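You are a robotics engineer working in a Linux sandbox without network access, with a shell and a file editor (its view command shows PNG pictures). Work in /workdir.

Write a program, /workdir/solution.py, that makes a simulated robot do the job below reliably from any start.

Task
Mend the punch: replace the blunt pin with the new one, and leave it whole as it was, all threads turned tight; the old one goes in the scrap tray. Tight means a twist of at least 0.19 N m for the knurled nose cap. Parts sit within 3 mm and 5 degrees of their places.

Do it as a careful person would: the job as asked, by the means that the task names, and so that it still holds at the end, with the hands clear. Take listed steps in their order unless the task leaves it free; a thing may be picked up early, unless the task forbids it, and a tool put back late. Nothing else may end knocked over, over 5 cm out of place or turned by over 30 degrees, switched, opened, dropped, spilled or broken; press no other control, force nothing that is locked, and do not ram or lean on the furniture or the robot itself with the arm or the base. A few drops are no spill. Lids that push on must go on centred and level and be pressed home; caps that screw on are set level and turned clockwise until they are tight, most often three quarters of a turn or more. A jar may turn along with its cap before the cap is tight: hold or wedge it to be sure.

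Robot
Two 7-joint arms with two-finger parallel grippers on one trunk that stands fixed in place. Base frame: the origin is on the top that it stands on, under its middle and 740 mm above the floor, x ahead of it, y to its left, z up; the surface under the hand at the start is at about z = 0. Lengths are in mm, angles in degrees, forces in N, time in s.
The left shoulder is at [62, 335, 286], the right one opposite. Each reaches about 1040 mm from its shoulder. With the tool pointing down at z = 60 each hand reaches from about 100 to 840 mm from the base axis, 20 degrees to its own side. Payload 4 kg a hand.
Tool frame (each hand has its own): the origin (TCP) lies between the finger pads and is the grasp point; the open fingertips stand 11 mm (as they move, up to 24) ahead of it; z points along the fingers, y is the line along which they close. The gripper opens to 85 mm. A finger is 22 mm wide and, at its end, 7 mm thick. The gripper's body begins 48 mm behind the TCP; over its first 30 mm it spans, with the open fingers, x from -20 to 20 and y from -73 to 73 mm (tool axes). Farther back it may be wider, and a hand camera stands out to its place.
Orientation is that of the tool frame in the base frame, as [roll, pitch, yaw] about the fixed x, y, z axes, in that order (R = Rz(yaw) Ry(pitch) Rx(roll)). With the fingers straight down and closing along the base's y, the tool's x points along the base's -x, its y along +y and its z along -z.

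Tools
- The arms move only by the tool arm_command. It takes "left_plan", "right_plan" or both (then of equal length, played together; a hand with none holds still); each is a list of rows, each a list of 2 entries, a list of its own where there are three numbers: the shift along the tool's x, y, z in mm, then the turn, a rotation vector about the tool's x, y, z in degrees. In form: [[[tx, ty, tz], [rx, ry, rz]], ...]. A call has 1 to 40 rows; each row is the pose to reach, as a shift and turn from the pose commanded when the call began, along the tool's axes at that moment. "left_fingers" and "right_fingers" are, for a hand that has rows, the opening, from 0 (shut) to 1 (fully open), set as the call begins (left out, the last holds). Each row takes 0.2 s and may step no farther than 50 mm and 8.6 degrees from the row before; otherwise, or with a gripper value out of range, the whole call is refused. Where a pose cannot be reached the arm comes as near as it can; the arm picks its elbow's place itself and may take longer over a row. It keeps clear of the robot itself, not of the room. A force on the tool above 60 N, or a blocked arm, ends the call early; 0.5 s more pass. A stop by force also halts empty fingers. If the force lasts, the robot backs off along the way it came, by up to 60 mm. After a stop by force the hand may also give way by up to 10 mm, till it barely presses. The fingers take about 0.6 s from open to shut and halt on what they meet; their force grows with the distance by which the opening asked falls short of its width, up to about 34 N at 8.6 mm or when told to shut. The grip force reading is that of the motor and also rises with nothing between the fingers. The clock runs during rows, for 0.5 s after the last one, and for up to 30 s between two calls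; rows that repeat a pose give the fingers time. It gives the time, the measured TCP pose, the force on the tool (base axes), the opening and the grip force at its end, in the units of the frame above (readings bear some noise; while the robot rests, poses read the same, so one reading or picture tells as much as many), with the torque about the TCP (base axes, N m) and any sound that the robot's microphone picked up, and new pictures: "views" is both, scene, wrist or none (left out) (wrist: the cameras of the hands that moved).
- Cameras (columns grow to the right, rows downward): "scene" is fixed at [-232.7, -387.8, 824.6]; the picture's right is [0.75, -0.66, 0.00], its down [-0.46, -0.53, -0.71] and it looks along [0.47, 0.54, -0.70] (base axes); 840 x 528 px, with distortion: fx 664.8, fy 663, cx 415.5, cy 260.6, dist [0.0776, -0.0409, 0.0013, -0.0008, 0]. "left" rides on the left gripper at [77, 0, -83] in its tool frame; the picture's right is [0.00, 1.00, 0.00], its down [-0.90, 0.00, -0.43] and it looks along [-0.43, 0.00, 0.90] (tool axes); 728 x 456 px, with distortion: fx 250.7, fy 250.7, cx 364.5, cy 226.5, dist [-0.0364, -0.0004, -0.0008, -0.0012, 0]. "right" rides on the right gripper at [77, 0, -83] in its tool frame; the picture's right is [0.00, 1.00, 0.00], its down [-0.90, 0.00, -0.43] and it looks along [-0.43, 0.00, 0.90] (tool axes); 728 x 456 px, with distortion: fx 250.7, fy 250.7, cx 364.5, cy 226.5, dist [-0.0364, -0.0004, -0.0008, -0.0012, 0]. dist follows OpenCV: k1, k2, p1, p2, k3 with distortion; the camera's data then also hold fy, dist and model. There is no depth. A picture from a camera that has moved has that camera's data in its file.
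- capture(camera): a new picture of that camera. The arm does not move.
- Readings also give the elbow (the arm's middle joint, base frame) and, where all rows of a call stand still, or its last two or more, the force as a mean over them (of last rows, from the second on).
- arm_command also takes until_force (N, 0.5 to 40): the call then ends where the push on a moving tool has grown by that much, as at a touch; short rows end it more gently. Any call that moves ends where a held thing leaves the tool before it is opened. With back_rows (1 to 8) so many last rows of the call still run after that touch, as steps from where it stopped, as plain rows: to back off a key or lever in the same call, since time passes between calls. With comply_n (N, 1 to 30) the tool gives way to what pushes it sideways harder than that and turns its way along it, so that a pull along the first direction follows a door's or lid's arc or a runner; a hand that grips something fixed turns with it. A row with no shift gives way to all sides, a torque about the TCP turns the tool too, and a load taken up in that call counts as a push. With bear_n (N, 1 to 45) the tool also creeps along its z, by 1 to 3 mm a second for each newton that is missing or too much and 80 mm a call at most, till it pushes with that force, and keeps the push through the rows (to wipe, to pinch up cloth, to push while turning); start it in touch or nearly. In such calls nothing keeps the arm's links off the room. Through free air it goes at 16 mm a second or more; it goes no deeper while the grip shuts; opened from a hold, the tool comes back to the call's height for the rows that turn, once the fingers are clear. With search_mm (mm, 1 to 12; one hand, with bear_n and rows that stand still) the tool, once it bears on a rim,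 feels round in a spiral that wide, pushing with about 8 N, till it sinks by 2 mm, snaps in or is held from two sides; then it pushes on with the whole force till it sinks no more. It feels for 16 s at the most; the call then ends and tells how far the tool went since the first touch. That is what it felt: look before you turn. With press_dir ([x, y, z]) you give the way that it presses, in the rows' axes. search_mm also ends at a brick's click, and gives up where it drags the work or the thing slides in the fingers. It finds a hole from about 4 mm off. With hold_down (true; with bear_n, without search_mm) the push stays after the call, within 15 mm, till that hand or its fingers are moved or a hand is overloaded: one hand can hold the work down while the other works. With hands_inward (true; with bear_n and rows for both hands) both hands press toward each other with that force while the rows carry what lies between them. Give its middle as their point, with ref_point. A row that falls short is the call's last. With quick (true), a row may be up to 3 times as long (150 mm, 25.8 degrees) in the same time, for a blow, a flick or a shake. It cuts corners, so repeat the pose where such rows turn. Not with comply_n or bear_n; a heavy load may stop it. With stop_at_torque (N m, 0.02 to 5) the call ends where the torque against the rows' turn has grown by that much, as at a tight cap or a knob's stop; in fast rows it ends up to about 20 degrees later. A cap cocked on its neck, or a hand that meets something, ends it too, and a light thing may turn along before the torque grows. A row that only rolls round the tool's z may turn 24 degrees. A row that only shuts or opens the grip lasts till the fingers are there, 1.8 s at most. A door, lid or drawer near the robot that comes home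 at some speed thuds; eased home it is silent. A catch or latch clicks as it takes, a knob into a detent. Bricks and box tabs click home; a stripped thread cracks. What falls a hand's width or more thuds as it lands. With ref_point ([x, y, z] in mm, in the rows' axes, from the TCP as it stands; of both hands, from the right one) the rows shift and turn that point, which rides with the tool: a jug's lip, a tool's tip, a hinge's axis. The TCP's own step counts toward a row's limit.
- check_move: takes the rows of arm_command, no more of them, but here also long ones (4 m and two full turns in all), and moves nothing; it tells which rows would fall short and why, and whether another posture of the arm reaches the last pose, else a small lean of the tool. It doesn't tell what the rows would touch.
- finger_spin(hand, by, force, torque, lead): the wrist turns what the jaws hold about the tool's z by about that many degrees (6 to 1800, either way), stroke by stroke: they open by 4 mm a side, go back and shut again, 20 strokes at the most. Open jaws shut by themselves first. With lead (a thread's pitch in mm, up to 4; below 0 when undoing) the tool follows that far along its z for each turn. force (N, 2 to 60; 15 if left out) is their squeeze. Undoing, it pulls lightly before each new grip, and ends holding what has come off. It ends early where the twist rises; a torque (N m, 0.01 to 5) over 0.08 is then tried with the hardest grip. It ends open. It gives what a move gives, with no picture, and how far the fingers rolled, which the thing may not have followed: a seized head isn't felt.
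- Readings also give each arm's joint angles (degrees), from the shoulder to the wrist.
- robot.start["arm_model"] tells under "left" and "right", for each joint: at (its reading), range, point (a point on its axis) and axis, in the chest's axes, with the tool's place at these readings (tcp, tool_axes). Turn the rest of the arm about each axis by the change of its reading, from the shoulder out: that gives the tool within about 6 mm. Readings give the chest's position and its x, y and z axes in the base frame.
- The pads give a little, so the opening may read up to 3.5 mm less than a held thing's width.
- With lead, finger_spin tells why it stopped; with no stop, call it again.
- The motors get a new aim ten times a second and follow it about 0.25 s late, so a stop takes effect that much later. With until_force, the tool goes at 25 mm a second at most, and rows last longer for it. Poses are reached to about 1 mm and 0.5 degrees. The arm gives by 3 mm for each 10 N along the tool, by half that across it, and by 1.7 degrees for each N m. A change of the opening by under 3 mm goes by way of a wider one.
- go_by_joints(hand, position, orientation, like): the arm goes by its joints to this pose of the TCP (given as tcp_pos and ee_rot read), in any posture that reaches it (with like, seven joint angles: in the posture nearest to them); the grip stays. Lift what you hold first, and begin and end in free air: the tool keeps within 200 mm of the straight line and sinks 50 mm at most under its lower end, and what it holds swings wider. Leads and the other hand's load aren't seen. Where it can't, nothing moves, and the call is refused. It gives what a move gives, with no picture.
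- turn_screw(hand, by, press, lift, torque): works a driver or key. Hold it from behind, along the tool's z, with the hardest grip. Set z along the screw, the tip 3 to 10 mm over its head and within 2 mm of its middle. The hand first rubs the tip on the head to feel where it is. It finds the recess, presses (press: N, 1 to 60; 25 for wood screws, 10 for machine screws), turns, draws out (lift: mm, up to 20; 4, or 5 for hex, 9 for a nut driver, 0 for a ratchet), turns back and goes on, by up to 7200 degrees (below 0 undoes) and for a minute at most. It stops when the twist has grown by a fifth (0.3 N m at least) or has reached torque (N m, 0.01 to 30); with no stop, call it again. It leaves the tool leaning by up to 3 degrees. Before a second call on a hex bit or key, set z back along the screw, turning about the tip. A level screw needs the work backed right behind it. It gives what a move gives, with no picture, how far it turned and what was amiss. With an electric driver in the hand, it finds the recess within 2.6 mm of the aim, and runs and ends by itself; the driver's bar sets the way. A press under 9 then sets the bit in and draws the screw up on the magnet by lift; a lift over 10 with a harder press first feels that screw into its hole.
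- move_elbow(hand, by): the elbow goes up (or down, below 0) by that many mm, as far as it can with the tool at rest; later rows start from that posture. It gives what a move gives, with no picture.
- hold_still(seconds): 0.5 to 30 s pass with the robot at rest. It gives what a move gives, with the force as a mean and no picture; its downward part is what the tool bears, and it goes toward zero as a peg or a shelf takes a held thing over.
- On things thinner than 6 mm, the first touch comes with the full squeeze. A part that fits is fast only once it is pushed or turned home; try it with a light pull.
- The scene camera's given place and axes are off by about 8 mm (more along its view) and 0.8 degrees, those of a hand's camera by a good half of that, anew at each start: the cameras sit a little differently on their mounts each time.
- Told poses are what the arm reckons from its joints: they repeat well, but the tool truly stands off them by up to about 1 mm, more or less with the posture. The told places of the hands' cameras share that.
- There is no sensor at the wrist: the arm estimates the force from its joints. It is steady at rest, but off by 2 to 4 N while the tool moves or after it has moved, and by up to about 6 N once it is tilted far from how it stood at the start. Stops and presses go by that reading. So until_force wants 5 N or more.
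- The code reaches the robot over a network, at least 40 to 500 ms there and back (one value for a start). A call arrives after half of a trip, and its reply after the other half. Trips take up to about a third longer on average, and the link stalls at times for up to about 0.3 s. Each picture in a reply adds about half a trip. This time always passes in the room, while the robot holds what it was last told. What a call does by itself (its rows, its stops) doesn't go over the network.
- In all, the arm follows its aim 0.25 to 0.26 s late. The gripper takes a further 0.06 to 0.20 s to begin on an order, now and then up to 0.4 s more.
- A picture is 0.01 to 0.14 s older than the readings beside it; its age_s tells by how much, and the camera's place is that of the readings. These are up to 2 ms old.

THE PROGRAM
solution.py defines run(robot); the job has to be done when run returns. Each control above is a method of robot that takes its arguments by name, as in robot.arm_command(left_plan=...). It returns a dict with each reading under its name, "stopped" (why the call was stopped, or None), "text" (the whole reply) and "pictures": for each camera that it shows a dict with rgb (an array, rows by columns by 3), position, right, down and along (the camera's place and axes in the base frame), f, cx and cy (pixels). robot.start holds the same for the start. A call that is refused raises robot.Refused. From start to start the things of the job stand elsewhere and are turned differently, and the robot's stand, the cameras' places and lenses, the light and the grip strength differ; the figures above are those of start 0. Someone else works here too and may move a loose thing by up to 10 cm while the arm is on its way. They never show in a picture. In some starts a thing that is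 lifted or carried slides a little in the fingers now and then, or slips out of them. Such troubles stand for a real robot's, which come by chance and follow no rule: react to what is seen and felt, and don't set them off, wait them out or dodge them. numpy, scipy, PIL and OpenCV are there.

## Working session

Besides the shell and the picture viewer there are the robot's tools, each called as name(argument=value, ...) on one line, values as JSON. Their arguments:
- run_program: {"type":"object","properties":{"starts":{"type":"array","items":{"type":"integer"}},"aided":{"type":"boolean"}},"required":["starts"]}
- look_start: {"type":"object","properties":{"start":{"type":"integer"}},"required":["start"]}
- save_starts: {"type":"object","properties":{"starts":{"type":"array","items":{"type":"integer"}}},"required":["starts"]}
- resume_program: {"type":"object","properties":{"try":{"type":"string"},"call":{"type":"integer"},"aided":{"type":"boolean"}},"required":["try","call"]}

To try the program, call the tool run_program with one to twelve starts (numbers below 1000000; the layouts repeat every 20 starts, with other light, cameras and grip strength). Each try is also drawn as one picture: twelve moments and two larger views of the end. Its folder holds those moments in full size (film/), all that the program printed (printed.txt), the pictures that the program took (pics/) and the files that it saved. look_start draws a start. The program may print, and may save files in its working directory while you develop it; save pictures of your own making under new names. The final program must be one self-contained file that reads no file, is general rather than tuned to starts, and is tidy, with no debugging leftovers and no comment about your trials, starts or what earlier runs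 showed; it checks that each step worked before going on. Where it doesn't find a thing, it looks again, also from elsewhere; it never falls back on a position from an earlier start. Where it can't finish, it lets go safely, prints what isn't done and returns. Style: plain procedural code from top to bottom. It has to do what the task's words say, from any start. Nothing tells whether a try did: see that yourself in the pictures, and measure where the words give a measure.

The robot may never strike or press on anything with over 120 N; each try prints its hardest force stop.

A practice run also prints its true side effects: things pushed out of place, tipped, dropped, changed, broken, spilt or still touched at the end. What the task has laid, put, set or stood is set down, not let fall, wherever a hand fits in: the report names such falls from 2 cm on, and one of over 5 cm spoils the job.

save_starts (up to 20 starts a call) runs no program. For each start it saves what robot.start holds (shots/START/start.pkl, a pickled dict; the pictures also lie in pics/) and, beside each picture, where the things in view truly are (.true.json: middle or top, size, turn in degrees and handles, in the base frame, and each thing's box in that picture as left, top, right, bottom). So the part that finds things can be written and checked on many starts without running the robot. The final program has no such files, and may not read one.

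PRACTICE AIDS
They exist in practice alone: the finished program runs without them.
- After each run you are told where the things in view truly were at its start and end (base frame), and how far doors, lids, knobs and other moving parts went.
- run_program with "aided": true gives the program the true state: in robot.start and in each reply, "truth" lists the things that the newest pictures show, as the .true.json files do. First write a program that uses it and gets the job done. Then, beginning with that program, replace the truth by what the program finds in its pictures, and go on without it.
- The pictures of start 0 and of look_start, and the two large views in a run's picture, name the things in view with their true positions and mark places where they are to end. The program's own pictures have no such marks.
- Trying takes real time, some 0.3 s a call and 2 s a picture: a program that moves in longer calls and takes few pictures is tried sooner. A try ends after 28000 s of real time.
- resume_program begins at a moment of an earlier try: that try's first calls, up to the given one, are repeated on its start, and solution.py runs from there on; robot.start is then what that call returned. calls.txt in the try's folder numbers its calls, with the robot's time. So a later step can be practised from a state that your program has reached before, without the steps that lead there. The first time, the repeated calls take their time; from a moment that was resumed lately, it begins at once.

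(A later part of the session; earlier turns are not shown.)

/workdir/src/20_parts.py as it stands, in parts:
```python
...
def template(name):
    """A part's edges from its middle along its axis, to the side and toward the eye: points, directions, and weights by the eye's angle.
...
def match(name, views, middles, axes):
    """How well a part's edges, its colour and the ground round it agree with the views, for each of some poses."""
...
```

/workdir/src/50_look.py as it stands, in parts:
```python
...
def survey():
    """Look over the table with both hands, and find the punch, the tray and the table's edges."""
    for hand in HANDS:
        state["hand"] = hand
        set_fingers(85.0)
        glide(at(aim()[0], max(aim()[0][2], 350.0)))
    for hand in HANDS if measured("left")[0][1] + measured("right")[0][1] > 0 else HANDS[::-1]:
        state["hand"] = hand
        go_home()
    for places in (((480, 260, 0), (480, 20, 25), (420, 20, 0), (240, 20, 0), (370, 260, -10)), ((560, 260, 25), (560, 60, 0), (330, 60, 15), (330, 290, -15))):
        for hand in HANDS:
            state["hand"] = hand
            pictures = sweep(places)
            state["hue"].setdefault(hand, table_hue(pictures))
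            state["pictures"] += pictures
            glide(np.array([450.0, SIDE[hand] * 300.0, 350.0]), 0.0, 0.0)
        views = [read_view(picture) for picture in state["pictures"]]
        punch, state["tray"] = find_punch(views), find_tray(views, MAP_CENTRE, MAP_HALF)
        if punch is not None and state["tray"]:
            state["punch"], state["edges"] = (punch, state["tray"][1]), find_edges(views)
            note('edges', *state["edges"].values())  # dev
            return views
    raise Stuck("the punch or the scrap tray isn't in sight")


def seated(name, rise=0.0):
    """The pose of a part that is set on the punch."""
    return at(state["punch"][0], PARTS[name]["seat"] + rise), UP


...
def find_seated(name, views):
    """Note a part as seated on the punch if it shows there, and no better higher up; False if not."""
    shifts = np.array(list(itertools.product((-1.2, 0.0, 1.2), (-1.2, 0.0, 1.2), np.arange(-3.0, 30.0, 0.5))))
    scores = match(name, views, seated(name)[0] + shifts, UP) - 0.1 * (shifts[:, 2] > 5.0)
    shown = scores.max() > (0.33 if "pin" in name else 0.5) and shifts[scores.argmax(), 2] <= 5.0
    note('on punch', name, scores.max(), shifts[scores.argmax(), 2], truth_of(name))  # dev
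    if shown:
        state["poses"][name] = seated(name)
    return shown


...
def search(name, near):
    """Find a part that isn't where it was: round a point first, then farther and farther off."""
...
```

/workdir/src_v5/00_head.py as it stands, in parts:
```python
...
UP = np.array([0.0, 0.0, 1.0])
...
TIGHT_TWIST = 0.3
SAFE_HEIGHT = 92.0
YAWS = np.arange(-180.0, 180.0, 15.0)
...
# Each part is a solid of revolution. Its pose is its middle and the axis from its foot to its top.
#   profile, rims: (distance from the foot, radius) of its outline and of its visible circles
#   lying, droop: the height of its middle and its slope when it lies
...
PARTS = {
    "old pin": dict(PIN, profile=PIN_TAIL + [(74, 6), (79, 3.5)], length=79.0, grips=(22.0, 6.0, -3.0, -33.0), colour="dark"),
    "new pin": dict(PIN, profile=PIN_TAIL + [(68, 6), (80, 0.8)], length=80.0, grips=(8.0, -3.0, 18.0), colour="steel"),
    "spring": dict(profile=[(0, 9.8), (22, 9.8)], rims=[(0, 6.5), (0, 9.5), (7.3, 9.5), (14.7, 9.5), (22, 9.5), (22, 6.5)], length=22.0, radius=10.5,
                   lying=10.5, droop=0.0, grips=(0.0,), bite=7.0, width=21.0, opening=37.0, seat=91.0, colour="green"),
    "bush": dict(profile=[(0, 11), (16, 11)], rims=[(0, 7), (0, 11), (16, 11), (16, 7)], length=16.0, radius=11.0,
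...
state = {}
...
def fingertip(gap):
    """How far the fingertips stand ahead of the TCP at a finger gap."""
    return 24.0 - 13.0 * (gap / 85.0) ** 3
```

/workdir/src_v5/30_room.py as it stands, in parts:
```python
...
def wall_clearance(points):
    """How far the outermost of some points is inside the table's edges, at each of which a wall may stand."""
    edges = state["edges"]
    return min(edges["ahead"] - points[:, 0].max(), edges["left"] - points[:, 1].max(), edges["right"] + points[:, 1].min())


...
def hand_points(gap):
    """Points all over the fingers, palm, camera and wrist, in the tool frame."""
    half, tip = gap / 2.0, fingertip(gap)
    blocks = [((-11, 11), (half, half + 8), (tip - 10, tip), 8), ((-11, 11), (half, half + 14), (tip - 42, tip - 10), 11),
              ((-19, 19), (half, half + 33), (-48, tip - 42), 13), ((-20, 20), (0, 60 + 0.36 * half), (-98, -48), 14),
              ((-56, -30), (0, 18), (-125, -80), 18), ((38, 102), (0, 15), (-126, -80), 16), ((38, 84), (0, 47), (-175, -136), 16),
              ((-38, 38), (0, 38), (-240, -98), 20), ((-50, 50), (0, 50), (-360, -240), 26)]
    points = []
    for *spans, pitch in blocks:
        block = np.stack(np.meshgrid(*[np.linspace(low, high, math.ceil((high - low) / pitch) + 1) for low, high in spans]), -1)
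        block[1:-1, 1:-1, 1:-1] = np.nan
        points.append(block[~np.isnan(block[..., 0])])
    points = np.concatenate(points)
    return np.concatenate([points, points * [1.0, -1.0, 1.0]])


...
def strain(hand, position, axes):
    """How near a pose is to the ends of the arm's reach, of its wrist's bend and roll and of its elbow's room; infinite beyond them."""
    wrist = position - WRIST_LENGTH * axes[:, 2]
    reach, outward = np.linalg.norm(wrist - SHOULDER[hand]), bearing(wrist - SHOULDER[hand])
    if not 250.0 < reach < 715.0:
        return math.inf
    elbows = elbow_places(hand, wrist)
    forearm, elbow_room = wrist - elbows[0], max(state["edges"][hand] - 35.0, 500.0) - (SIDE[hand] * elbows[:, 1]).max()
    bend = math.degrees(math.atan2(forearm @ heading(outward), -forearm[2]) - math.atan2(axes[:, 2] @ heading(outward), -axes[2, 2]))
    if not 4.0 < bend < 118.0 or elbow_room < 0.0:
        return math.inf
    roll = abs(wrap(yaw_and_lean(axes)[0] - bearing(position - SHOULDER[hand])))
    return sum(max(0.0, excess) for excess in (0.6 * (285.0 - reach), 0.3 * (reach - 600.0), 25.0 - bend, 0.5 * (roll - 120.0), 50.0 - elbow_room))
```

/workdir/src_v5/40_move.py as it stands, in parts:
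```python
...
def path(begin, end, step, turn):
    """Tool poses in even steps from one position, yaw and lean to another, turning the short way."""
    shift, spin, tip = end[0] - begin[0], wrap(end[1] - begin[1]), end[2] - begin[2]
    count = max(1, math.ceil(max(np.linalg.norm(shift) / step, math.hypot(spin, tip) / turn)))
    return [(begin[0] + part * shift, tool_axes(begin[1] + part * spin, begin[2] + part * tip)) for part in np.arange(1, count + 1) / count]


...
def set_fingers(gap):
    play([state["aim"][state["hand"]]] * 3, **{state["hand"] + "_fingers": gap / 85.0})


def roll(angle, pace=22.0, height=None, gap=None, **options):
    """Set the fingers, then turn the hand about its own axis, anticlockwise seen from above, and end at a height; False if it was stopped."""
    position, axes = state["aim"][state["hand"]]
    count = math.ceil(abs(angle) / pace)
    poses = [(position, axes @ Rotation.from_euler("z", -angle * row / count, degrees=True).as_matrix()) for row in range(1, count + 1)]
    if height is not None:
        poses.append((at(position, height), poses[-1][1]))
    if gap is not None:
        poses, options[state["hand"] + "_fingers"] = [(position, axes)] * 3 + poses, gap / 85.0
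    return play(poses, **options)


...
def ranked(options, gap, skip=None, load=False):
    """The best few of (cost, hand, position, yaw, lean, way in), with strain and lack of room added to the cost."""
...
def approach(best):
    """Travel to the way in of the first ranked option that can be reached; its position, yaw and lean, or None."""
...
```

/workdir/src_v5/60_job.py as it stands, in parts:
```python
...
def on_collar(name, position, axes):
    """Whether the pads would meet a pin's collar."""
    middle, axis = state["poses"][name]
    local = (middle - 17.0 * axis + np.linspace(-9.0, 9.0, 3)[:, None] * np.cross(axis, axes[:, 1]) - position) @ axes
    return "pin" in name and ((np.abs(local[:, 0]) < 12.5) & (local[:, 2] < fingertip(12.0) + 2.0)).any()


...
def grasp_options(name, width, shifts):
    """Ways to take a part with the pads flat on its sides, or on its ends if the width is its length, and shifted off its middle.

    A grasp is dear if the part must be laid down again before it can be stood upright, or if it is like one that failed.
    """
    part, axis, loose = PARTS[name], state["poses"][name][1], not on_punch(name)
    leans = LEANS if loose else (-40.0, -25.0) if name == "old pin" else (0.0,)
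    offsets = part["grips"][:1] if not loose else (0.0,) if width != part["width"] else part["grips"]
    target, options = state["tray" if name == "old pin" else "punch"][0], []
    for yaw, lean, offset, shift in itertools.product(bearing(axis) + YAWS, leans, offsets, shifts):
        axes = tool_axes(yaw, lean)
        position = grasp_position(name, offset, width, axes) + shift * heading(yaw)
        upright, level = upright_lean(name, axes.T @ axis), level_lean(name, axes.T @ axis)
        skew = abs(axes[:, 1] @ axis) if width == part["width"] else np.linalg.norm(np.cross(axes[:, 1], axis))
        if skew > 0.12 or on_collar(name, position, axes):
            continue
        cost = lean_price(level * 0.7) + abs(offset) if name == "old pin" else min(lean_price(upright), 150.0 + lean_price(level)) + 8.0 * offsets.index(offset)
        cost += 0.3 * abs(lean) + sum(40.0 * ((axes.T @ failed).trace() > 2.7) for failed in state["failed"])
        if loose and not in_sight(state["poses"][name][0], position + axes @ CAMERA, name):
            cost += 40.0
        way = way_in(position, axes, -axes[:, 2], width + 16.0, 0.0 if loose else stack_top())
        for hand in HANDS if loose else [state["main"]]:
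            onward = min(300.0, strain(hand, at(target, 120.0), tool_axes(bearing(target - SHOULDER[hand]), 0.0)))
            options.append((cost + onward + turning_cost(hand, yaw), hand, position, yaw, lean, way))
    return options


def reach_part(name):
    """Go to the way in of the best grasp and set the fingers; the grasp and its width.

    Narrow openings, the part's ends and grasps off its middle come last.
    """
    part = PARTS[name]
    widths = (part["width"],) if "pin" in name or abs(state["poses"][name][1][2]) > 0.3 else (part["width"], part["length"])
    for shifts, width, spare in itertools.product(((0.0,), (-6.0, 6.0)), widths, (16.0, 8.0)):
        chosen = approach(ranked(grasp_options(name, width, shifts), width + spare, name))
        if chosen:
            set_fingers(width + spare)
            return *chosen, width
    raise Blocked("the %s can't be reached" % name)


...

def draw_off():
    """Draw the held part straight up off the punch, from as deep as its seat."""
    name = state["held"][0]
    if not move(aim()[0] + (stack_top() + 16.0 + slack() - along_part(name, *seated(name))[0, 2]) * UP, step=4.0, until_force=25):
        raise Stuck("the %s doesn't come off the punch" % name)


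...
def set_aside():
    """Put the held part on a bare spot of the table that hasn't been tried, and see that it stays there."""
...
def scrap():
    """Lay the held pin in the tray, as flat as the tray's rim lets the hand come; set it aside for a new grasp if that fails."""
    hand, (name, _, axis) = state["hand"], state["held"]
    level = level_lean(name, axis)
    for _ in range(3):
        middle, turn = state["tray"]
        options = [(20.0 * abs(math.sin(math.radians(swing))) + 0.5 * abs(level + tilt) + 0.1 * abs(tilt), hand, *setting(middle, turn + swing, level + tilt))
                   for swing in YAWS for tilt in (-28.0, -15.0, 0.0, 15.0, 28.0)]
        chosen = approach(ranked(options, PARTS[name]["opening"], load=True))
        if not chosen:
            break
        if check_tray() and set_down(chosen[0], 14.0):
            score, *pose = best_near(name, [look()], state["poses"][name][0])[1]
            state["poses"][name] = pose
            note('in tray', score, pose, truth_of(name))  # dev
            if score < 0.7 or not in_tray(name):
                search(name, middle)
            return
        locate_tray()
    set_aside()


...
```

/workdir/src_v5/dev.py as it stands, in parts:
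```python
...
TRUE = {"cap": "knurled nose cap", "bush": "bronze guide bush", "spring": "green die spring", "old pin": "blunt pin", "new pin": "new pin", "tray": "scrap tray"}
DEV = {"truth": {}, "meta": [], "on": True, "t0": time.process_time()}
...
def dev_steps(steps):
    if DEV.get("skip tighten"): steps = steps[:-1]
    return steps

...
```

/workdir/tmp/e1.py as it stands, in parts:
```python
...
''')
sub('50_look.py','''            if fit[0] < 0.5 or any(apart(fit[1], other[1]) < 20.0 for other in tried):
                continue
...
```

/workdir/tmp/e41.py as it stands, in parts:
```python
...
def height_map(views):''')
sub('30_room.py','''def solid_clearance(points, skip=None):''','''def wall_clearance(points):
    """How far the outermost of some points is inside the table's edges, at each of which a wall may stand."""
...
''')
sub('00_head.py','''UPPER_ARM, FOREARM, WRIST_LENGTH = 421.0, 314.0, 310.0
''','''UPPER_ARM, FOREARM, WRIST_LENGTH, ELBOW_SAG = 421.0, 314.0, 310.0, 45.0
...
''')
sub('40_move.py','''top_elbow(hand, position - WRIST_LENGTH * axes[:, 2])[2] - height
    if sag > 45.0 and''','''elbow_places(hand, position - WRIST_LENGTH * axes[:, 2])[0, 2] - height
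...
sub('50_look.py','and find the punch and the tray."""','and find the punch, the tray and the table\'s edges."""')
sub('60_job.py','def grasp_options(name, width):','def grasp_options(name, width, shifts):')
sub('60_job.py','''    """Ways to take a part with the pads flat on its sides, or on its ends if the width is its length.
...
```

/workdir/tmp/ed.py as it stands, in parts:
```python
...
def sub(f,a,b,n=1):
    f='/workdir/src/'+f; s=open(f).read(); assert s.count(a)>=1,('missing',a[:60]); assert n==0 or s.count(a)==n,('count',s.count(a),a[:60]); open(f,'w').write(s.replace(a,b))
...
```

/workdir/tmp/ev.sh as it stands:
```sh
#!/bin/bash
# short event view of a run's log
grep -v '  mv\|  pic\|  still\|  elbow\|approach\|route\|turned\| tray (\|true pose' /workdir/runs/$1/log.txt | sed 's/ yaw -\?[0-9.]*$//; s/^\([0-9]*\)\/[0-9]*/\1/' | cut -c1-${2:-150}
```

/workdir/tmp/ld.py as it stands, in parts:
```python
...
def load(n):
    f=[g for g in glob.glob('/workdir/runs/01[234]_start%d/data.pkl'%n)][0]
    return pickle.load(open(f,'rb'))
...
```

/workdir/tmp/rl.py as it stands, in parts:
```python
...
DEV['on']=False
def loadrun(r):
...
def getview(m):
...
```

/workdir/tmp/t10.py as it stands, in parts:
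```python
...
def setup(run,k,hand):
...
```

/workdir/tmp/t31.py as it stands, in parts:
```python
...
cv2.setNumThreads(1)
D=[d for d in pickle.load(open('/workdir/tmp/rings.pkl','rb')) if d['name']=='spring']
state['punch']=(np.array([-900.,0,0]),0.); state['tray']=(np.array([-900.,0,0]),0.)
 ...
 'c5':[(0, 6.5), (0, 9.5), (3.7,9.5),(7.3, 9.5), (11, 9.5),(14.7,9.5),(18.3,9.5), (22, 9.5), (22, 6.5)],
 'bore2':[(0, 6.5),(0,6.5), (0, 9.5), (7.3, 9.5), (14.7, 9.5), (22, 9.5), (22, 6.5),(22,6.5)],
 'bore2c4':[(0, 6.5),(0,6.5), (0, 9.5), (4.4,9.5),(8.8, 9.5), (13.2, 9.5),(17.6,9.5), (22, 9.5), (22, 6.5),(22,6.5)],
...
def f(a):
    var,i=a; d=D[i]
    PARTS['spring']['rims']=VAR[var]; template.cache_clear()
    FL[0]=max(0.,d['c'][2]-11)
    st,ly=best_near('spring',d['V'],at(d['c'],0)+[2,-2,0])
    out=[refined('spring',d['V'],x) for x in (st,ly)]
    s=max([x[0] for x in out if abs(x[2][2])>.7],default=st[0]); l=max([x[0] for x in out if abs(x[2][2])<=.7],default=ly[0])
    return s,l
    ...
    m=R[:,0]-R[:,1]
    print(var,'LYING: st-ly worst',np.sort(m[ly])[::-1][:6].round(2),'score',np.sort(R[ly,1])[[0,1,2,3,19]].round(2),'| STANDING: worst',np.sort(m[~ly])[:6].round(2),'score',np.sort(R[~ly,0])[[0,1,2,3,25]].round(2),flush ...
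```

```bash
cd /workdir && sed -i "s/^ 'bore2':/ 'none':[(0, 6.5), (0, 9.5), (22, 9.5), (22, 6.5)],\n 'one':[(0, 6.5), (0, 9.5), (11,9.5),(22, 9.5), (22, 6.5)],\n 'bore2none':[(0, 6.5),(0,6.5), (0, 9.5), (22, 9.5), (22, 6.5),(22,6.5)],\n 'bore2one':[(0, 6.5),(0,6.5), (0, 9.5),(11,9.5), (22, 9.5), (22, 6.5),(22,6.5)],\n 'bore3':[(0, 6.5)]*3+[(0, 9.5),(7.3, 9.5), (14.7, 9.5), (22, 9.5)]+[(22,6.5)]*3,\n 'bore2':/" tmp/t31.py && sed -i "s/,flush=True)/,[(D[i]['run'],D[i]['idx']) for i in np.argsort(-np.where(ly,m,-9))[:3]],flush=True)/" tmp/t31.py && python tmp/t31.py none one bore2none bore2one bore3 old
```

```text
none LYING: st-ly worst [ 0.27  0.19  0.01 -0.01 -0.21 -0.21] score [0.61 0.72 0.75 0.78 1.09] | STANDING: worst [0.32 0.35 0.36 0.39 0.4  0.43] score [0.95 0.96 0.98 0.98 1.25] [('034_start351', [77, 78, 79]), ('028_start83', [100, 101, 102]), ('028_start87', [65, 66, 67])]
one LYING: st-ly worst [ 0.33  0.28  0.22  0.18 -0.03 -0.08] score [0.55 0.65 0.66 0.75 0.94] | STANDING: worst [0.41 0.41 0.42 0.44 0.45 0.45] score [0.92 0.92 0.94 0.95 1.23] [('034_start351', [77, 78, 79]), ('028_start83', [100, 101, 102]), ('028_start87', [68, 69, 70])]
bore2none LYING: st-ly worst [-0.02 -0.07 -0.13 -0.21 -0.27 -0.34] score [0.71 0.76 0.85 0.9  1.12] | STANDING: worst [0.19 0.25 0.27 0.28 0.3  0.31] score [0.92 0.93 0.94 0.95 1.2 ] [('028_start83', [100, 101, 102]), ('034_start351', [77, 78, 79]), ('028_start87', [68, 69, 70])]
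bore2one LYING: st-ly worst [ 0.12  0.08  0.05 -0.16 -0.18 -0.19] score [0.64 0.71 0.78 0.81 1.01] | STANDING: worst [0.27 0.28 0.3  0.31 0.33 0.33] score [0.9  0.91 0.92 0.94 1.19] [('034_start351', [77, 78, 79]), ('028_start83', [100, 101, 102]), ('028_start87', [68, 69, 70])]
bore3 LYING: st-ly worst [ 0.15  0.02 -0.08 -0.11 -0.15 -0.2 ] score [0.7  0.72 0.76 0.81 0.95] | STANDING: worst [0.21 0.23 0.25 0.33 0.34 0.34] score [0.89 0.91 0.92 0.92 1.16] [('034_start351', [77, 78, 79]), ('028_start83', [100, 101, 102]), ('028_start87', [65, 66, 67])]
old LYING: st-ly worst [0.35 0.34 0.32 0.25 0.15 0.12] score [0.47 0.57 0.65 0.69 0.84] | STANDING: worst [0.4  0.42 0.44 0.45 0.45 0.47] score [0.91 0.91 0.94 0.94 1.22] [('028_start87', [68, 69, 70]), ('028_start83', [100, 101, 102]), ('034_start351', [77, 78, 79])]
```

```bash
cd /workdir && sed -e "s/d\['name'\]=='spring'/d['name']=='bush'/; s/'spring'/'bush'/g; s/d\['c'\]\[2\]-11/d['c'][2]-(11 if d['lying'] else 8)/" tmp/t31.py | python -c "
import sys,re
s=sys.stdin.read()
s=re.sub(r'VAR=\{.*?\n\}','''VAR={'old':[(0, 7), (0, 11), (16, 11), (16, 7)],'bore2':[(0, 7),(0,7), (0, 11), (16, 11), (16, 7),(16,7)]}''',s,flags=re.S)
open('tmp/t32.py','w').write(s)" && python tmp/t32.py; cat tmp/t10.py | head -30
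```

```text
exec(open('/workdir/tmp/rl.py').read())
def setup(run,k,hand):
    M=loadrun(run); R=np.load('/workdir/runs/'+run+'/room.npz'); m=M[k]
    state.update(pickle.loads(pickle.dumps(m['st']))); state.update(room=R['room'],bare=R['bare'].copy(),failed=[],hand=hand,main=hand)
    state['aim']={h:m['tool'] for h in HANDS}
    state['reply']={hand+'_tcp_pos':m['tool'][0],hand+'_ee_rot':Rotation.from_matrix(m['tool'][1]).as_euler('xyz',degrees=True),hand+'_finger_gap':m['gap']}
    return M
def why(hand,position,yaw,lean,way,gap,skip):
    poses=[(position+p*way,tool_axes(yaw,lean)) for p in (0,.3,.6,1)]
    local=hand_points(round(gap)); pts=np.concatenate([p+local@a.T for p,a in poses]); behind=np.tile(local[:,2]<-30,4)
    wr=[p-WRIST_LENGTH*a[:,2] for p,a in poses]; fa=np.concatenate([np.linspace(w,elbow_places(hand,w)[0],6) for w in wr])
    r,s=room_clearance(pts),solid_clearance(pts,skip)
    return short(('strain',float(strain(hand,position,tool_axes(yaw,lean))),'room',r.min(),pts[r.argmin()],'solid',s.min(),pts[s.argmin()],'low',pts[behind,2].min(),'fore',room_clearance(fa).min()-60))
if __name__=='__main__':
    M=setup('023_start40',49,'left')
    print(short(list(state['poses'].items())),short(state['punch']),short(state['tray']))
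    for o in sorted(grasp_options('spring',21.),key=lambda o:o[0])[:12]:
        print(short(o[:5]),why(*o[1:],37.,'spring'))Traceback (most recent call last):
  File "/workdir/tmp/t32.py", line 22, in <module>
    print(var,'LYING: st-ly worst',np.sort(m[ly])[::-1][:6].round(2),'score',np.sort(R[ly,1])[[0,1,2,3,19]].round(2),'| STANDING: worst',np.sort(m[~ly])[:6].round(2),'score',np.sort(R[~ly,0])[[0,1,2,3,25]].round(2),[(D[i]['run'],D[i]['idx']) for i in np.argsort(-np.where(ly,m,-9))[:3]],flush=True)
                                                                             ~~~~~~~~~~~~~~~~^^^^^^^^^^^^^^
IndexError: index 19 is out of bounds for axis 0 with size 12
```

```bash
cd /workdir && sed -i 's/\[0,1,2,3,19\]/[0,1,2,3,6]/' tmp/t32.py && python tmp/t32.py; cat > tmp/t33.py <<'EOF'
exec(open('/workdir/tmp/t10.py').read().split("if __name__")[0])
import re,os
from multiprocessing import Pool
cv2.setNumThreads(1)
VAR={'old':[(0, 6.5), (0, 9.5), (7.3, 9.5), (14.7, 9.5), (22, 9.5), (22, 6.5)],'new':[(0, 6.5),(0,6.5), (0, 9.5), (22, 9.5), (22, 6.5),(22,6.5)]}
jobs=[]
for run in sorted(glob.glob('/workdir/runs/0[23]*')):
    if int(run.split('/')[-1][:3])<26 or not os.path.exists(run+'/room.npz'): continue
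    pics=[];srch=None
    for l in open(run+'/log.txt'):
        m=re.search(r'  pic (\d+)',l)
        if m: pics=[int(m[1])]
        m=re.search(r'SEARCH spring \[.*?\] \((.*?)\)',l)
        if m: pics=[int(x) for x in m[1].split()]
        m=re.search(r'on punch spring (\S+) (\S+) TRUE (\[.*?\])',l)
        if m and pics: jobs.append((run.split('/')[-1],pics,np.array(eval(m[3]))))
def f(j):
    run,pics,t=j
    M=loadrun(run); V=[getview(M[i]) for i in pics]; setup(run,pics[-1],'left')
    out=[]
    shifts = np.array(list(itertools.product((-1.2, 0.0, 1.2), (-1.2, 0.0, 1.2), np.arange(-3.0, 30.0, 0.5))))
    for var in VAR:
        PARTS['spring']['rims']=VAR[var]; template.cache_clear()
        scores = match('spring', V, seated('spring')[0] + shifts, UP) - 0.1 * (shifts[:, 2] > 5.0)
        out+=[scores.max(),shifts[scores.argmax(),2]]
    return out+[np.linalg.norm(t-seated('spring')[0])]
with Pool(2) as p: R=np.array(p.map(f,jobs))
ok=R[:,4]<3
print(len(R),ok.sum())
np.set_printoptions(suppress=True,precision=2)
print('seated, lowest old');print(R[ok][np.argsort(R[ok,0])[:6]]);print('lowest new');print(R[ok][np.argsort(R[ok,2])[:6]]); print('rise',np.abs(R[ok,1]).max(),np.abs(R[ok,3]).max())
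print('not seated');print(R[~ok][np.argsort(-R[~ok,2])[:12]])
EOF
python tmp/t33.py
```

```text
old LYING: st-ly worst [-0.18 -0.19 -0.2  -0.23 -0.25 -0.32] score [1.05 1.05 1.06 1.07 1.12] | STANDING: worst [0.1  0.1  0.19 0.24 0.25 0.26] score [0.75 0.9  0.91 0.92 1.22] [('034_start305', [51, 52, 53]), ('020_start26', [44, 45, 46]), ('021_start39', [54, 55, 56])]
bore2 LYING: st-ly worst [-0.28 -0.29 -0.32 -0.33 -0.35 -0.4 ] score [1.04 1.06 1.08 1.09 1.12] | STANDING: worst [0.01 0.1  0.18 0.19 0.24 0.25] score [0.72 0.85 0.86 0.88 1.2 ] [('021_start39', [54, 55, 56]), ('034_start305', [51, 52, 53]), ('023_start45', [37, 38, 39])]
70 62
seated, lowest old
[[ 0.65 -3.    0.56 -3.    0.59]
 [ 0.68  1.5   0.58  1.    0.49]
 [ 0.69 -3.    0.55 -2.5   1.  ]
 [ 0.69 -3.    0.6   0.    0.35]
 [ 0.7   0.    0.58 -0.5   0.56]
 [ 0.71 -2.5   0.66 -2.5   0.8 ]]
lowest new
[[ 0.69 -3.    0.55 -2.5   1.  ]
 [ 0.65 -3.    0.56 -3.    0.59]
 [ 0.7   0.    0.58 -0.5   0.56]
 [ 0.68  1.5   0.58  1.    0.49]
 [ 0.69 -3.    0.6   0.    0.35]
 [ 0.73 -3.    0.6  -1.    0.25]]
rise 5.0 5.0
not seated
[[  0.79  -3.     0.81  -3.     6.5 ]
 [  0.76   1.5    0.71  -1.     3.14]
 [  0.27  29.5    0.21  29.5   42.18]
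 [  0.21  27.5    0.16  28.5   42.43]
 [ -0.08  -3.    -0.07  -3.   480.99]
 [ -0.11  -3.    -0.09  -3.   152.5 ]
 [ -0.11  -3.    -0.11  -3.   183.9 ]
 [ -0.22  -2.5   -0.15   3.5  133.09]]
```

```bash
cd /workdir && cat > tmp/t34.py <<'EOF'
import re,glob,numpy as np,collections
R=collections.defaultdict(list)
for run in sorted(glob.glob('/workdir/runs/0[23]*')):
    if int(run.split('/')[-1][:3])<26: continue
    try: L=open(run+'/log.txt').readlines()
    except: continue
    for l in L:
        m=re.search(r'on punch (.*?) (-?[\d.]+) (-?[\d.]+) TRUE (\[.*?\])',l)
        if m:
            z=eval(m[4])[2]; seat={'new pin':97,'old pin':97,'spring':91,'bush':110,'cap':100}[m[1]]
            R[m[1],abs(z-seat)<7].append((float(m[2]),float(m[3]),z))
for k in sorted(R):
    v=sorted(R[k],reverse=not k[1]); print(k,len(v),v[:7])
EOF
python tmp/t34.py; grep -h "confirm spring" runs/03*/log.txt | awk '{print $4}' | sort -n | head -12 | tr '\n' ' '
```

```text
('bush', False) 16 [(0.68, 19.5, 131.0), (0.51, 20.0, 132.0), (0.48, 21.0, 132.0), (0.48, 21.0, 132.0), (0.39, 22.0, 132.0), (0.3, 20.5, 132.0), (0.29, 10.5, 132.0)]
('bush', True) 63 [(0.57, 2.0, 110.0), (0.68, -3.0, 110.0), (0.71, -3.0, 110.0), (0.71, -1.0, 110.0), (0.71, -1.0, 110.0), (0.71, -1.0, 110.0), (0.72, -2.0, 110.0)]
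('cap', False) 6 [(0.37, -1.0, 111.0), (0.36, 5.0, 111.0), (-0.13, -3.0, 19.0), (-0.14, -3.0, 19.0), (-0.15, -3.0, 19.0), (-0.23, -3.0, 18.0)]
('cap', True) 62 [(0.66, 0.5, 100.0), (0.75, 0.0, 100.0), (0.76, 1.0, 100.0), (0.77, -1.0, 100.0), (0.78, -0.5, 100.0), (0.8, -0.5, 100.0), (0.81, -0.5, 100.0)]
('new pin', False) 9 [(0.17, 5.0, 109.0), (0.17, 3.5, 109.0), (0.04, 5.0, 9.0), (0.04, 5.0, 9.0), (-0.0, 5.0, 78.0), (-0.0, 5.0, 9.0), (-0.01, 4.5, 9.0)]
('new pin', True) 67 [(0.33, 0.0, 97.0), (0.42, -3.0, 97.0), (0.48, -0.5, 97.0), (0.48, 12.5, 97.0), (0.49, -1.5, 97.0), (0.49, 0.5, 97.0), (0.51, -2.0, 97.0)]
('old pin', False) 3 [(0.03, 5.0, 13.0), (0.02, 5.0, 13.0), (-0.03, 5.0, 23.0)]
('old pin', True) 1 [(0.8, -3.0, 97.0)]
('spring', False) 6 [(0.27, 29.5, 133.0), (0.21, 27.5, 133.0), (-0.08, -3.0, 10.0), (-0.11, -3.0, 11.0), (-0.11, -3.0, 10.0), (-0.22, -2.5, 10.0)]
('spring', True) 64 [(0.65, -3.0, 91.0), (0.68, 1.5, 91.0), (0.69, -3.0, 91.0), (0.69, -3.0, 91.0), (0.7, 0.0, 91.0), (0.71, -2.5, 91.0), (0.72, 0.5, 91.0)]
0.51 0.75 0.78 0.79 0.87 0.92 0.92 0.93 0.97 0.99 1.00 1.00 
```

```bash
cd /workdir && cat > tmp/e2.py <<'EOF'
import sys; sys.path.insert(0,'/workdir/tmp')
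from ed import *
sub('00_head.py','rims=[(0, 6.5), (0, 9.5), (7.3, 9.5), (14.7, 9.5), (22, 9.5), (22, 6.5)]','rims=[(0, 9.5), (22, 9.5)] + 2 * [(0, 6.5), (22, 6.5)]')
sub('00_head.py','of its outline and of its visible circles','of its outline and of its visible circles; one listed twice counts double')
sub('00_head.py','SAFE_HEIGHT = 92.0','SAFE_HEIGHT, REAR_LIMIT, FULL_GAP = 92.0, -190.0, 85.0')
sub('50_look.py','(0.33 if "pin" in name else 0.5)','(0.3 if "pin" in name else 0.45)')
sub('30_room.py','''return min(edges["ahead"] - points[:, 0].max(), edges''','''return min(edges["ahead"] - points[:, 0].max(), points[:, 0].min() - REAR_LIMIT, edges''')
sub('30_room.py','''if not 4.0 < bend < 118.0 or elbow_room < 0.0:''','''if not 4.0 < bend < 118.0 or elbow_room < 0.0 or elbows[:, 0].min() < REAR_LIMIT + 35.0:''')
sub('60_job.py','''        draw_off()
        return set_aside()
''','''        draw_off()
        set_aside()
        return search(name, state["poses"][name][0])
''')
sub('60_job.py','''        if skew > 0.12 or on_collar(name, position, axes):''','''        if skew > 0.12 or width == part["width"] and on_collar(name, position, axes):''')
sub('60_job.py','''if "pin" in name or abs(state["poses"][name][1][2]) > 0.3 else (part["width"], part["length"])''','''if abs(state["poses"][name][1][2]) > 0.3 else (part["width"], part["length"])
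    if DEV.get("ends") and len(widths) > 1 and "pin" in name and DEV["seen"].setdefault("ends" + name, []).append(1) is None and len(DEV["seen"]["ends" + name]) == 1: widths = widths[1:]  # dev''')
sub('60_job.py','''chosen = approach(ranked(options, PARTS[name]["opening"], load=True))''','''chosen = approach(ranked(options, state["width"] + 16.0, load=True))''')
sub('40_move.py','''+ "_fingers": gap / 85.0})''','''+ "_fingers": min(gap / FULL_GAP, 1.0)})''')
sub('40_move.py','''* 3 + poses, gap / 85.0''','''* 3 + poses, gap / FULL_GAP''')
sub('00_head.py','''(gap / 85.0) ** 3''','''(gap / FULL_GAP) ** 3''')
sub('50_look.py','''set_fingers(85.0)''','''set_fingers(FULL_GAP)''',0)
sub('30_room.py','''    half, tip = gap / 2.0, fingertip(gap)
    blocks''','''    half, tip = min(gap, FULL_GAP) / 2.0, fingertip(min(gap, FULL_GAP))
    blocks''')
EOF
python tmp/e2.py; grep -n "85" src/[0-6]*.py | cut -c1-170; bash tmp/tr.sh '034_start319'; grep -n "DROP\|INJ" runs/034_start319/log.txt; ls runs/034_start319
```

```text
src/00_head.py:24:MAP_LEVELS = (0, 15, 30, 45, 65, 85, 110, 140, 170, 200, 235, 270, 300)
src/00_head.py:28:SAFE_HEIGHT, REAR_LIMIT, FULL_GAP = 92.0, -190.0, 85.0
src/30_room.py:17:    modelled = (cells[..., 0] < 125.0) | within(cells, state["punch"], 95.0, 80.0) | within(cells, state["tray"], 115.0, 85.0)
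src/30_room.py:147:    return sum(max(0.0, excess) for excess in (0.6 * (285.0 - reach), 0.3 * (reach - 600.0), 25.0 - bend, 0.5 * (roll - 120.0), 50.0 - elbow_room))
src/40_move.py:179:    take_posture((480.0, 260.0, 350.0), 0.0, [10.0, 20.0, 0.0, 85.0, 0.0, 75.0, -10.0])
## 034_start319
12   posture right [479.7 -260.1 350.0] [10 16 0 80 0 84 -9] (171.9 -316.9 690.8) None
21   posture left [480.6 260.3 350.1] [10 16 0 80 0 84 -9] (173.0 317.1 690.9) None
46 edges 750.0 610.0 730.0
50   posture right [519.7 -299.6 639.4] [4 -14 -3 85 7 49 -9] (-42.9 -342.0 693.8) None
259 INJECTED drop old pin [228.6 -187.9 146.3]
259 DROPPED old pin [228.6 -187.9 146.3]
273 SEARCH old pin [228.6 -187.9 0.00] (22 23 24) ((210.0 -237.0 9.0) 95 35.0)
273 sighting old pin (0.98 [210.7 -237.1 8.7] [-1.00 -0.01 -0.10]) TRUE [210.0, -237.0, 9.0] tilt 95
273 STUCK the old pin can't be reached
147:259/14 INJECTED drop old pin [228.6 -187.9 146.3]
148:259/14 DROPPED old pin [228.6 -187.9 146.3]
calls.txt
film
film.png
log.txt
meta.pkl
pics
printed.txt
room.npz
searches.pkl
solution.py
```

```bash
cd /workdir && python - <<'EOF'
import sys; sys.path.insert(0,'/workdir/tmp')
from ed import *
sub('dev.py','''    if DEV.get("skip tighten")''','''    if DEV.get("resume"):
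        run, pic, first = DEV["resume"]
        m = pickle.load(open('/workdir/runs/%s/meta.pkl' % run, 'rb'))[pic]; R = np.load('/workdir/runs/%s/room.npz' % run)
        state.update(m['st']); state.update(room=R['room'], bare=R['bare'].copy(), hand=m['hand'], main=m['hand'])
        state["punch by"][m['hand']] = state["punch"]
        steps = steps[first:]
    if DEV.get("skip tighten")''')
EOF
python build.py; tail -8 runs/034_start319/calls.txt | cut -c1-150; echo '{"resume":["034_start319",24,4]}' > tmp/dev.json
```

```text
1646 lines
141 267.6 s arm_command
142 269.7 s arm_command
143 269.8 s capture
144 269.9 s check_move
145 273.3 s arm_command
146 273.4 s capture
147 278.8 s arm_command
148 280.2 s arm_command
```

resume_program(try="034_start319", call=146, aided=true)

```text
start 319: the program ran to its end; ended at 869 s after 478 calls; force stops 0; side effects: none; picture: runs/035_start319/film.png
truly, at the start (base frame, mm): new pin middle [222.0, 234.0, 9.0], turned -129.0 degrees; knurled nose cap middle [203.0, -70.0, 94.0], turned -90.0 degrees; blunt pin middle [203.0, -70.0, 97.0], turned -90.0 degrees; scrap tray top [228.0, -310.0, 4.0], turned -90.0 degrees; marking punch leaflet middle [551.0, -209.0, 133.0], turned -81.0 degrees; scrap tray middle [228.0, -310.0, 14.0], turned -90.0 degrees
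truly, at the end (base frame, mm): new pin middle [222.0, 234.0, 9.0], turned -129.0 degrees; green die spring middle [203.0, 54.0, 11.0], turned -90.0 degrees; bronze guide bush middle [328.0, 30.0, 8.0], turned -90.0 degrees; knurled nose cap middle [330.0, -96.0, 29.0], turned 45.0 degrees; blunt pin middle [184.0, -255.0, 9.0], turned 74.0 degrees; scrap tray top [227.0, -325.0, 4.0], turned -84.0 degrees; scrap tray middle [227.0, -325.0, 14.0], turned -84.0 degrees; marking punch leaflet middle [551.0, -209.0, 133.0], turned -81.0 degrees
Stopped: the old pin isn't in sight. Not done: scrap the old pin; fit the new pin; fit the spring; fit the bush; fit the cap; tighten the cap.
```

```bash
cd /workdir && head -60 runs/035_start319/log.txt | cut -c1-230; bash tmp/ev.sh 035_start319 | head -60
```

```text
273/0 ===== scrap the old pin
275/0   mv l [209.0 -190.6 178.3] [-173 0] e [-0.10 -0.20 -0.10] F [-0.60 -0.40 0.60] Tz 0.00 g 85.1 j [65 39 -16 77 12 65 90] {'left_fingers': 1.0} 
275/0 route ([221.0 -60.1 178.0] 29.3 0.00) hort: row 11, 12, 13, 14 (row 11: joint 6, 7 at its end (1 is at the shoulder); short by
275/0 route ([223.3 -66.6 178.0] 9.3 0.00) hort: row 10, 11, 12, 13 (row 10: joint 6, 7 at its end (1 is at the shoulder); short by
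275/0 route ([216.6 -54.7 178.0] 49.3 0.00) hort: row 10, 11 (row 10: joint 6, 7 at its end (1 is at the shoulder); short by 1.0 mm 
275/0 route ([221.0 -60.1 215.0] 29.3 0.00) hort: row 11, 12, 13, 14 (row 11: joint 6, 7 at its end (1 is at the shoulder); short by
275/1 route ([223.3 -66.6 215.0] 9.3 0.00) hort: row 10, 11, 12, 13 (row 10: joint 6, 7 at its end (1 is at the shoulder); short by
275/1 route ([216.6 -54.7 215.0] 49.3 0.00) hort: row 10, 11 (row 10: joint 6, 7 at its end (1 is at the shoulder); short by 2.0 mm 
275/1 route ([221.0 -60.1 270.0] 29.3 0.00) hort: row 11, 12, 13, 14 (row 11: joint 6, 7 at its end (1 is at the shoulder); short by
275/1 route ([223.3 -66.6 270.0] 9.3 0.00) hort: row 10, 11, 12, 13 (row 10: joint 6, 7 at its end (1 is at the shoulder); short by
275/1 route ([216.6 -54.7 270.0] 49.3 0.00) hort: row 10, 11, 12, 13, 14 (row 10: joint 6, 7 at its end (1 is at the shoulder); shor
275/1 route ([221.0 -60.1 340.0] 29.3 0.00) hort: row 11, 12, 13, 14 (row 11: joint 6, 7 at its end (1 is at the shoulder); short by
277/1   mv l [209.0 -190.6 220.0] [-173 0] e [-0.30 -0.20 -0.60] F [-0.30 -0.70 -1.80] Tz -0.05 g 85.1 j [65 37 -17 72 11 72 91]  
278/1   mv l [188.6 -117.6 350.0] [-172 0] e [-0.29 0.23 -0.30] F [0.50 -1.10 -0.50] Tz 0.02 g 85.1 j [61 23 -20 72 7 87 92]  
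284/1   posture left [479.9 260.6 350.0] [9 16 0 80 0 84 -9] (171.7 317.1 691.1) None
284/1 approach left 59.4 [221.0 -60.1 178.0] 29.3 0.00
288/1   mv l [221.0 -60.1 178.0] [29 0] e [0.01 -0.93 -0.30] F [0.00 1.20 0.50] Tz -0.01 g 85.1 j [60 24 -11 102 6 54 -102]  
288/1   pic 0
288/1 approach left 59.4 [210.1 -88.7 178.0] -70.7 0.00
291/1   mv l [210.1 -88.7 178.0] [-71 0] e [0.15 0.53 0.10] F [-0.20 1.60 -0.10] Tz 0.04 g 85.1 j [47 31 -35 97 20 59 -18]  
291/1   pic 1
291/1 approach left 59.4 [183.8 -73.1 178.0] -170.7 0.00
294/1   mv l [197.0 -80.8 178.0] [-121 0] e [0.58 0.17 0.38] F [0.40 -0.50 -2.10] Tz -0.09 g 85.1 j [39 34 -50 99 29 60 22]  
296/1   mv l [183.8 -73.1 178.0] [-171 0] e [-0.01 0.37 0.10] F [0.10 -0.20 0.80] Tz -0.07 g 85.1 j [33 38 -62 101 38 64 63]  
296/1   pic 2
296/1 SEARCH old pin [203.5 -69.9 0.00] (0 1 2) ((210.0 -237.0 9.0) 95 35.0)
296/2 on punch old pin 0.06 5.0 TRUE [210.0, -237.0, 9.0] tilt 95 yaw 35.0
296/2 askew old pin 0.12 [211.6 -72.9 96.8] [0.55 -0.24 0.80] TRUE [210.0, -237.0, 9.0] tilt 95 yaw 35.0
296/5 sighting old pin (0.99 [210.9 -236.8 8.7] [-0.99 -0.04 -0.10]) TRUE [210.0, -237.0, 9.0] tilt 95 yaw 35.0
296/5 route ([229.0 -228.4 178.0] 24.6 0.00) hort: row 10, 11, 12, 13 (row 10: joint 7 at its end (1 is at the shoulder); short by 3.
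296/5 route ([225.1 -222.7 178.0] 44.6 0.00) hort: row 10, 11, 12, 13, 14 (row 10: joint 6, 7 at its end (1 is at the shoulder); shor
296/5 approach left 75.8 [230.8 -235.2 178.0] 4.6 0.00
303/5   mv l [207.3 -154.0 178.0] [-83 0] e [-0.30 -0.58 0.28] F [-0.20 1.60 1.10] Tz 0.06 g 85.1 j [52 38 -36 84 24 65 -9]  
306/5   mv l [230.8 -235.2 178.0] [4 0] e [-0.60 -0.04 -0.50] F [0.20 2.00 1.10] Tz 0.12 g 85.1 j [67 45 -13 64 10 72 -84]  
306/5   pic 3
306/5 approach left 72.4 [215.9 -256.1 178.0] -75.4 0.00
309/5   mv l [215.9 -256.1 178.0] [-76 0] e [0.90 0.12 -1.00] F [0.50 1.10 0.30] Tz -0.04 g 85.1 j [62 50 -32 60 24 76 -14]  
309/5   pic 4
309/5 approach left 72.0 [191.6 -231.4 178.0] -195.4 0.00
311/5   mv l [216.4 -256.1 293.0] [-75 0] e [0.05 -0.24 0.70] F [-0.20 0.70 -0.10] Tz -0.11 g 85.1 j [65 47 -31 43 22 94 -10]  
313/5   mv l [204.0 -243.8 293.0] [-136 0] e [-0.17 -0.25 0.20] F [0.20 -0.20 0.90] Tz 0.09 g 85.1 j [60 47 -44 48 30 94 44]  
315/5   mv l [191.6 -231.4 293.0] [165 0] e [0.02 -0.15 0.00] F [-0.20 1.00 0.70] Tz -0.05 g 85.1 j [57 47 -55 52 37 94 98]  
317/5   mv l [191.6 -231.4 178.0] [165 0] e [0.42 0.65 0.10] F [-1.10 0.80 0.50] Tz -0.01 g 85.1 j [53 52 -54 67 41 78 92]  
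318/5   elbow 49.8 (195.0 68.1 586.2) (63.9 44.9 -26.5 68.0 19.5 71.3 105.5)
318/5   pic 5
318/7   closer old pin (0.93 [211.0 -237.2 8.7] [-1.00 -0.01 -0.10]) TRUE [210.0, -237.0, 9.0] tilt 95 yaw 35.0
322/7   mv l [191.8 -231.1 220.0] [165 0] e [-0.19 0.22 -0.20] F [0.00 1.00 0.00] Tz 0.02 g 85.1 j [64 43 -27 64 19 77 106]  
324/7   mv l [167.0 -123.1 350.0] [165 0] e [-0.53 -0.79 -0.20] F [1.00 1.10 0.80] Tz 0.01 g 85.1 j [57 24 -32 72 13 88 108]  
330/7   posture left [480.2 259.6 349.7] [10 16 1 80 0 84 -9] (172.8 316.0 690.8) None
333/7   posture left [520.0 299.2 639.6] [2 -14 -4 86 6 49 -8] (-44.0 340.1 693.9) None
336/7   posture right [480.1 -260.3 350.3] [9 16 0 80 0 84 -9] (172.9 -317.1 690.9) None
336/8 approach right 59.4 [255.8 -86.9 178.0] 161.9 0.00
339/8   mv r [368.0 -173.6 264.1] [81 0] e [-0.66 0.22 -0.25] F [0.00 2.80 -1.00] Tz 0.10 g 85.1 j [12 9 -17 106 3 66 51]  
342/8   mv r [255.8 -86.9 178.0] [162 0] e [-0.13 -0.07 0.00] F [-1.10 1.40 0.30] Tz 0.05 g 85.1 j [21 14 -36 120 11 49 99]  
342/8   pic 6
342/8 approach right 59.4 [198.8 -68.3 178.0] 161.9 0.00
343/8   mv r [198.8 -68.3 178.0] [162 0] e [-0.80 -0.30 -0.40] F [-2.60 1.40 -1.10] Tz 0.08 g 85.1 j [29 12 -38 123 10 48 88]  
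343/8   pic 7
343/8 approach right 59.4 [177.6 -118.4 178.0] 61.9 0.00
347/8   mv r [177.6 -118.4 178.0] [62 0] e [0.75 -0.43 -0.10] F [-1.90 0.70 0.20] Tz 0.08 g 85.1 j [36 3 -26 131 2 46 -1]  
273 ===== scrap the old pin
284   posture left [479.9 260.6 350.0] [9 16 0 80 0 84 -9] (171.7 317.1 691.1) None
296 SEARCH old pin [203.5 -69.9 0.00] (0 1 2) ((210.0 -237.0 9.0) 95 35.0)
296 on punch old pin 0.06 5.0 TRUE [210.0, -237.0, 9.0] tilt 95
296 askew old pin 0.12 [211.6 -72.9 96.8] [0.55 -0.24 0.80] TRUE [210.0, -237.0, 9.0] tilt 95
296 sighting old pin (0.99 [210.9 -236.8 8.7] [-0.99 -0.04 -0.10]) TRUE [210.0, -237.0, 9.0] tilt 95
318   closer old pin (0.93 [211.0 -237.2 8.7] [-1.00 -0.01 -0.10]) TRUE [210.0, -237.0, 9.0] tilt 95
330   posture left [480.2 259.6 349.7] [10 16 1 80 0 84 -9] (172.8 316.0 690.8) None
333   posture left [520.0 299.2 639.6] [2 -14 -4 86 6 49 -8] (-44.0 340.1 693.9) None
336   posture right [480.1 -260.3 350.3] [9 16 0 80 0 84 -9] (172.9 -317.1 690.9) None
354 calibrate right 6 ([2.60 -3.4 7.1 -0.48 0.88 0.02] [203.7 -68.0 0.00] 90.1) TRUE [330.0, -96.0, 29.0] tilt 0
359 confirm old pin 0.82 [210.4 -236.0 8.7] [-1.00 -0.01 -0.10] shift [-0.60 1.20 0.00] TRUE [210.0, -237.0, 9.0] tilt 95
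387   posture right [480.5 -259.7 349.8] [10 16 2 80 0 84 -9] (173.0 -315.0 691.1) None
401 SEARCH old pin [210.4 -236.0 0.00] (13 14 15) ((184.0 -255.0 9.0) 95 74.0)
401 sighting old pin (0.48 [61.7 3.0 8.7] [0.09 -0.99 -0.10]) TRUE [184.0, -255.0, 9.0] tilt 95
401 sighting old pin (0.41 [239.4 -56.1 20.7] [-0.04 -0.99 -0.10]) TRUE [184.0, -255.0, 9.0] tilt 95
412   posture right [480.0 -259.4 349.1] [9 16 0 80 0 84 -10] (172.9 -317.0 690.9) None
426 SEARCH old pin [203.7 -68.0 0.00] (16 17 18) ((184.0 -255.0 9.0) 95 74.0)
426 on punch old pin 0.05 5.0 TRUE [184.0, -255.0, 9.0] tilt 95
426 askew old pin 0.23 [191.2 -40.8 75.5] [0.00 0.00 1.00] TRUE [184.0, -255.0, 9.0] tilt 95
426 sighting old pin (0.40 [226.4 -84.4 44.7] [-0.02 1.00 -0.10]) TRUE [184.0, -255.0, 9.0] tilt 95
426 sighting old pin (0.37 [178.6 -55.3 44.7] [-0.03 -1.00 -0.10]) TRUE [184.0, -255.0, 9.0] tilt 95
438   posture right [480.1 -260.6 350.3] [10 16 2 80 -1 84 -9] (172.0 -314.7 690.8) None
452 SEARCH old pin [203.7 162.0 0.00] (19 20 21) ((184.0 -255.0 9.0) 95 74.0)
452 sighting old pin (0.60 [167.9 -80.8 20.7] [-0.02 1.00 -0.10]) TRUE [184.0, -255.0, 9.0] tilt 95
468   closer old pin (0.42 [197.6 -99.2 49.7] [0.99 -0.06 -0.11]) TRUE [184.0, -255.0, 9.0] tilt 95
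468 sighting old pin (0.42 [433.6 7.1 40.2] [-0.06 0.48 0.88]) TRUE [184.0, -255.0, 9.0] tilt 95
493 SEARCH old pin [203.7 -298.0 0.00] (25 26 27) ((184.0 -255.0 9.0) 95 74.0)
493 sighting old pin (0.78 [240.9 -58.3 22.6] [0.02 -0.99 0.11]) TRUE [184.0, -255.0, 9.0] tilt 95
504   posture right [480.7 -259.9 349.5] [8 16 -2 80 1 84 -10] (175.1 -320.0 691.0) None
518   closer old pin (0.35 [189.4 -116.2 20.7] [1.00 -0.01 -0.10]) TRUE [184.0, -255.0, 9.0] tilt 95
518 sighting old pin (0.76 [240.4 -64.9 20.7] [-0.02 -1.00 -0.10]) TRUE [184.0, -255.0, 9.0] tilt 95
533   closer old pin (0.47 [203.5 -104.2 40.1] [0.99 -0.05 -0.11]) TRUE [184.0, -255.0, 9.0] tilt 95
555 SEARCH old pin [433.7 -68.0 0.00] (34 35 36) ((184.0 -255.0 9.0) 95 74.0)
555 sighting old pin (0.65 [307.2 172.6 8.7] [-0.06 -0.99 -0.10]) TRUE [184.0, -255.0, 9.0] tilt 95
565   posture right [480.4 -260.5 349.9] [10 16 1 80 0 84 -9] (173.0 -316.1 691.1) None
578   closer old pin (0.47 [315.0 178.5 8.7] [-0.01 1.00 -0.10]) TRUE [184.0, -255.0, 9.0] tilt 95
578 sighting old pin (0.58 [213.3 -19.3 20.7] [0.99 0.06 -0.10]) TRUE [184.0, -255.0, 9.0] tilt 95
589   posture right [479.6 -260.1 350.0] [11 15 2 80 -1 84 -8] (171.0 -313.9 692.0) None
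603   closer old pin (0.28 [206.5 -2.30 8.7] [-1.00 -0.02 -0.10]) TRUE [184.0, -255.0, 9.0] tilt 95
618 SEARCH old pin [366.4 94.6 0.00] (43 44 45) ((184.0 -255.0 9.0) 95 74.0)
618 sighting old pin (0.69 [347.3 -75.5 40.8] [0.12 0.18 0.98]) TRUE [184.0, -255.0, 9.0] tilt 95
634   closer old pin (0.00 [347.3 -75.5 40.8] [0.12 0.18 0.98]) TRUE [184.0, -255.0, 9.0] tilt 95
634 sighting old pin (0.47 [79.6 35.8 20.0] [-0.27 -0.91 -0.33]) TRUE [184.0, -255.0, 9.0] tilt 95
649 SEARCH old pin [366.4 -230.7 0.00] (49 50 51) ((184.0 -255.0 9.0) 95 74.0)
649 sighting old pin (0.52 [286.7 -362.4 8.7] [-0.12 0.99 -0.10]) TRUE [184.0, -255.0, 9.0] tilt 95
665   closer old pin (0.51 [285.5 -331.2 8.7] [0.13 -0.99 -0.10]) TRUE [184.0, -255.0, 9.0] tilt 95
665 sighting old pin (0.44 [245.7 -111.0 20.7] [0.03 1.00 -0.10]) TRUE [184.0, -255.0, 9.0] tilt 95
675   posture right [480.4 -260.0 349.9] [10 16 0 80 0 84 -9] (172.0 -316.0 691.1) None
692 SEARCH old pin [41.1 94.6 0.00] (55 56 57) ((184.0 -255.0 9.0) 95 74.0)
692 sighting old pin (0.61 [204.6 -8.0 20.7] [-0.99 0.08 -0.10]) TRUE [184.0, -255.0, 9.0] tilt 95
692 sighting old pin (0.53 [162.2 -83.3 20.7] [0.08 0.99 -0.10]) TRUE [184.0, -255.0, 9.0] tilt 95
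708   closer old pin (0.35 [177.0 -80.2 44.7] [-0.06 0.99 -0.10]) TRUE [184.0, -255.0, 9.0] tilt 95
717   posture right [480.2 -260.4 349.6] [10 16 1 80 0 84 -9] (173.0 -315.9 691.2) None
718   posture right [480.1 -260.3 350.0] [10 16 1 80 0 84 -9] (173.0 -315.9 691.2) None
720   posture right [519.9 -300.5 640.0] [3 -14 -3 85 6 49 -8] (-42.9 -340.0 694.1) None
724   posture left [479.8 259.9 350.6] [8 16 -1 80 0 84 -10] (171.9 318.9 691.1) None
741   posture left [480.1 260.1 349.9] [8 16 -2 80 0 84 -10] (173.0 319.8 691.1) None
744   posture left [480.1 259.8 349.9] [8 16 -2 80 0 84 -10] (173.0 319.8 691.1) None
744 SEARCH old pin [41.1 -230.7 0.00] (61) ((184.0 -255.0 9.0) 95 74.0)
```

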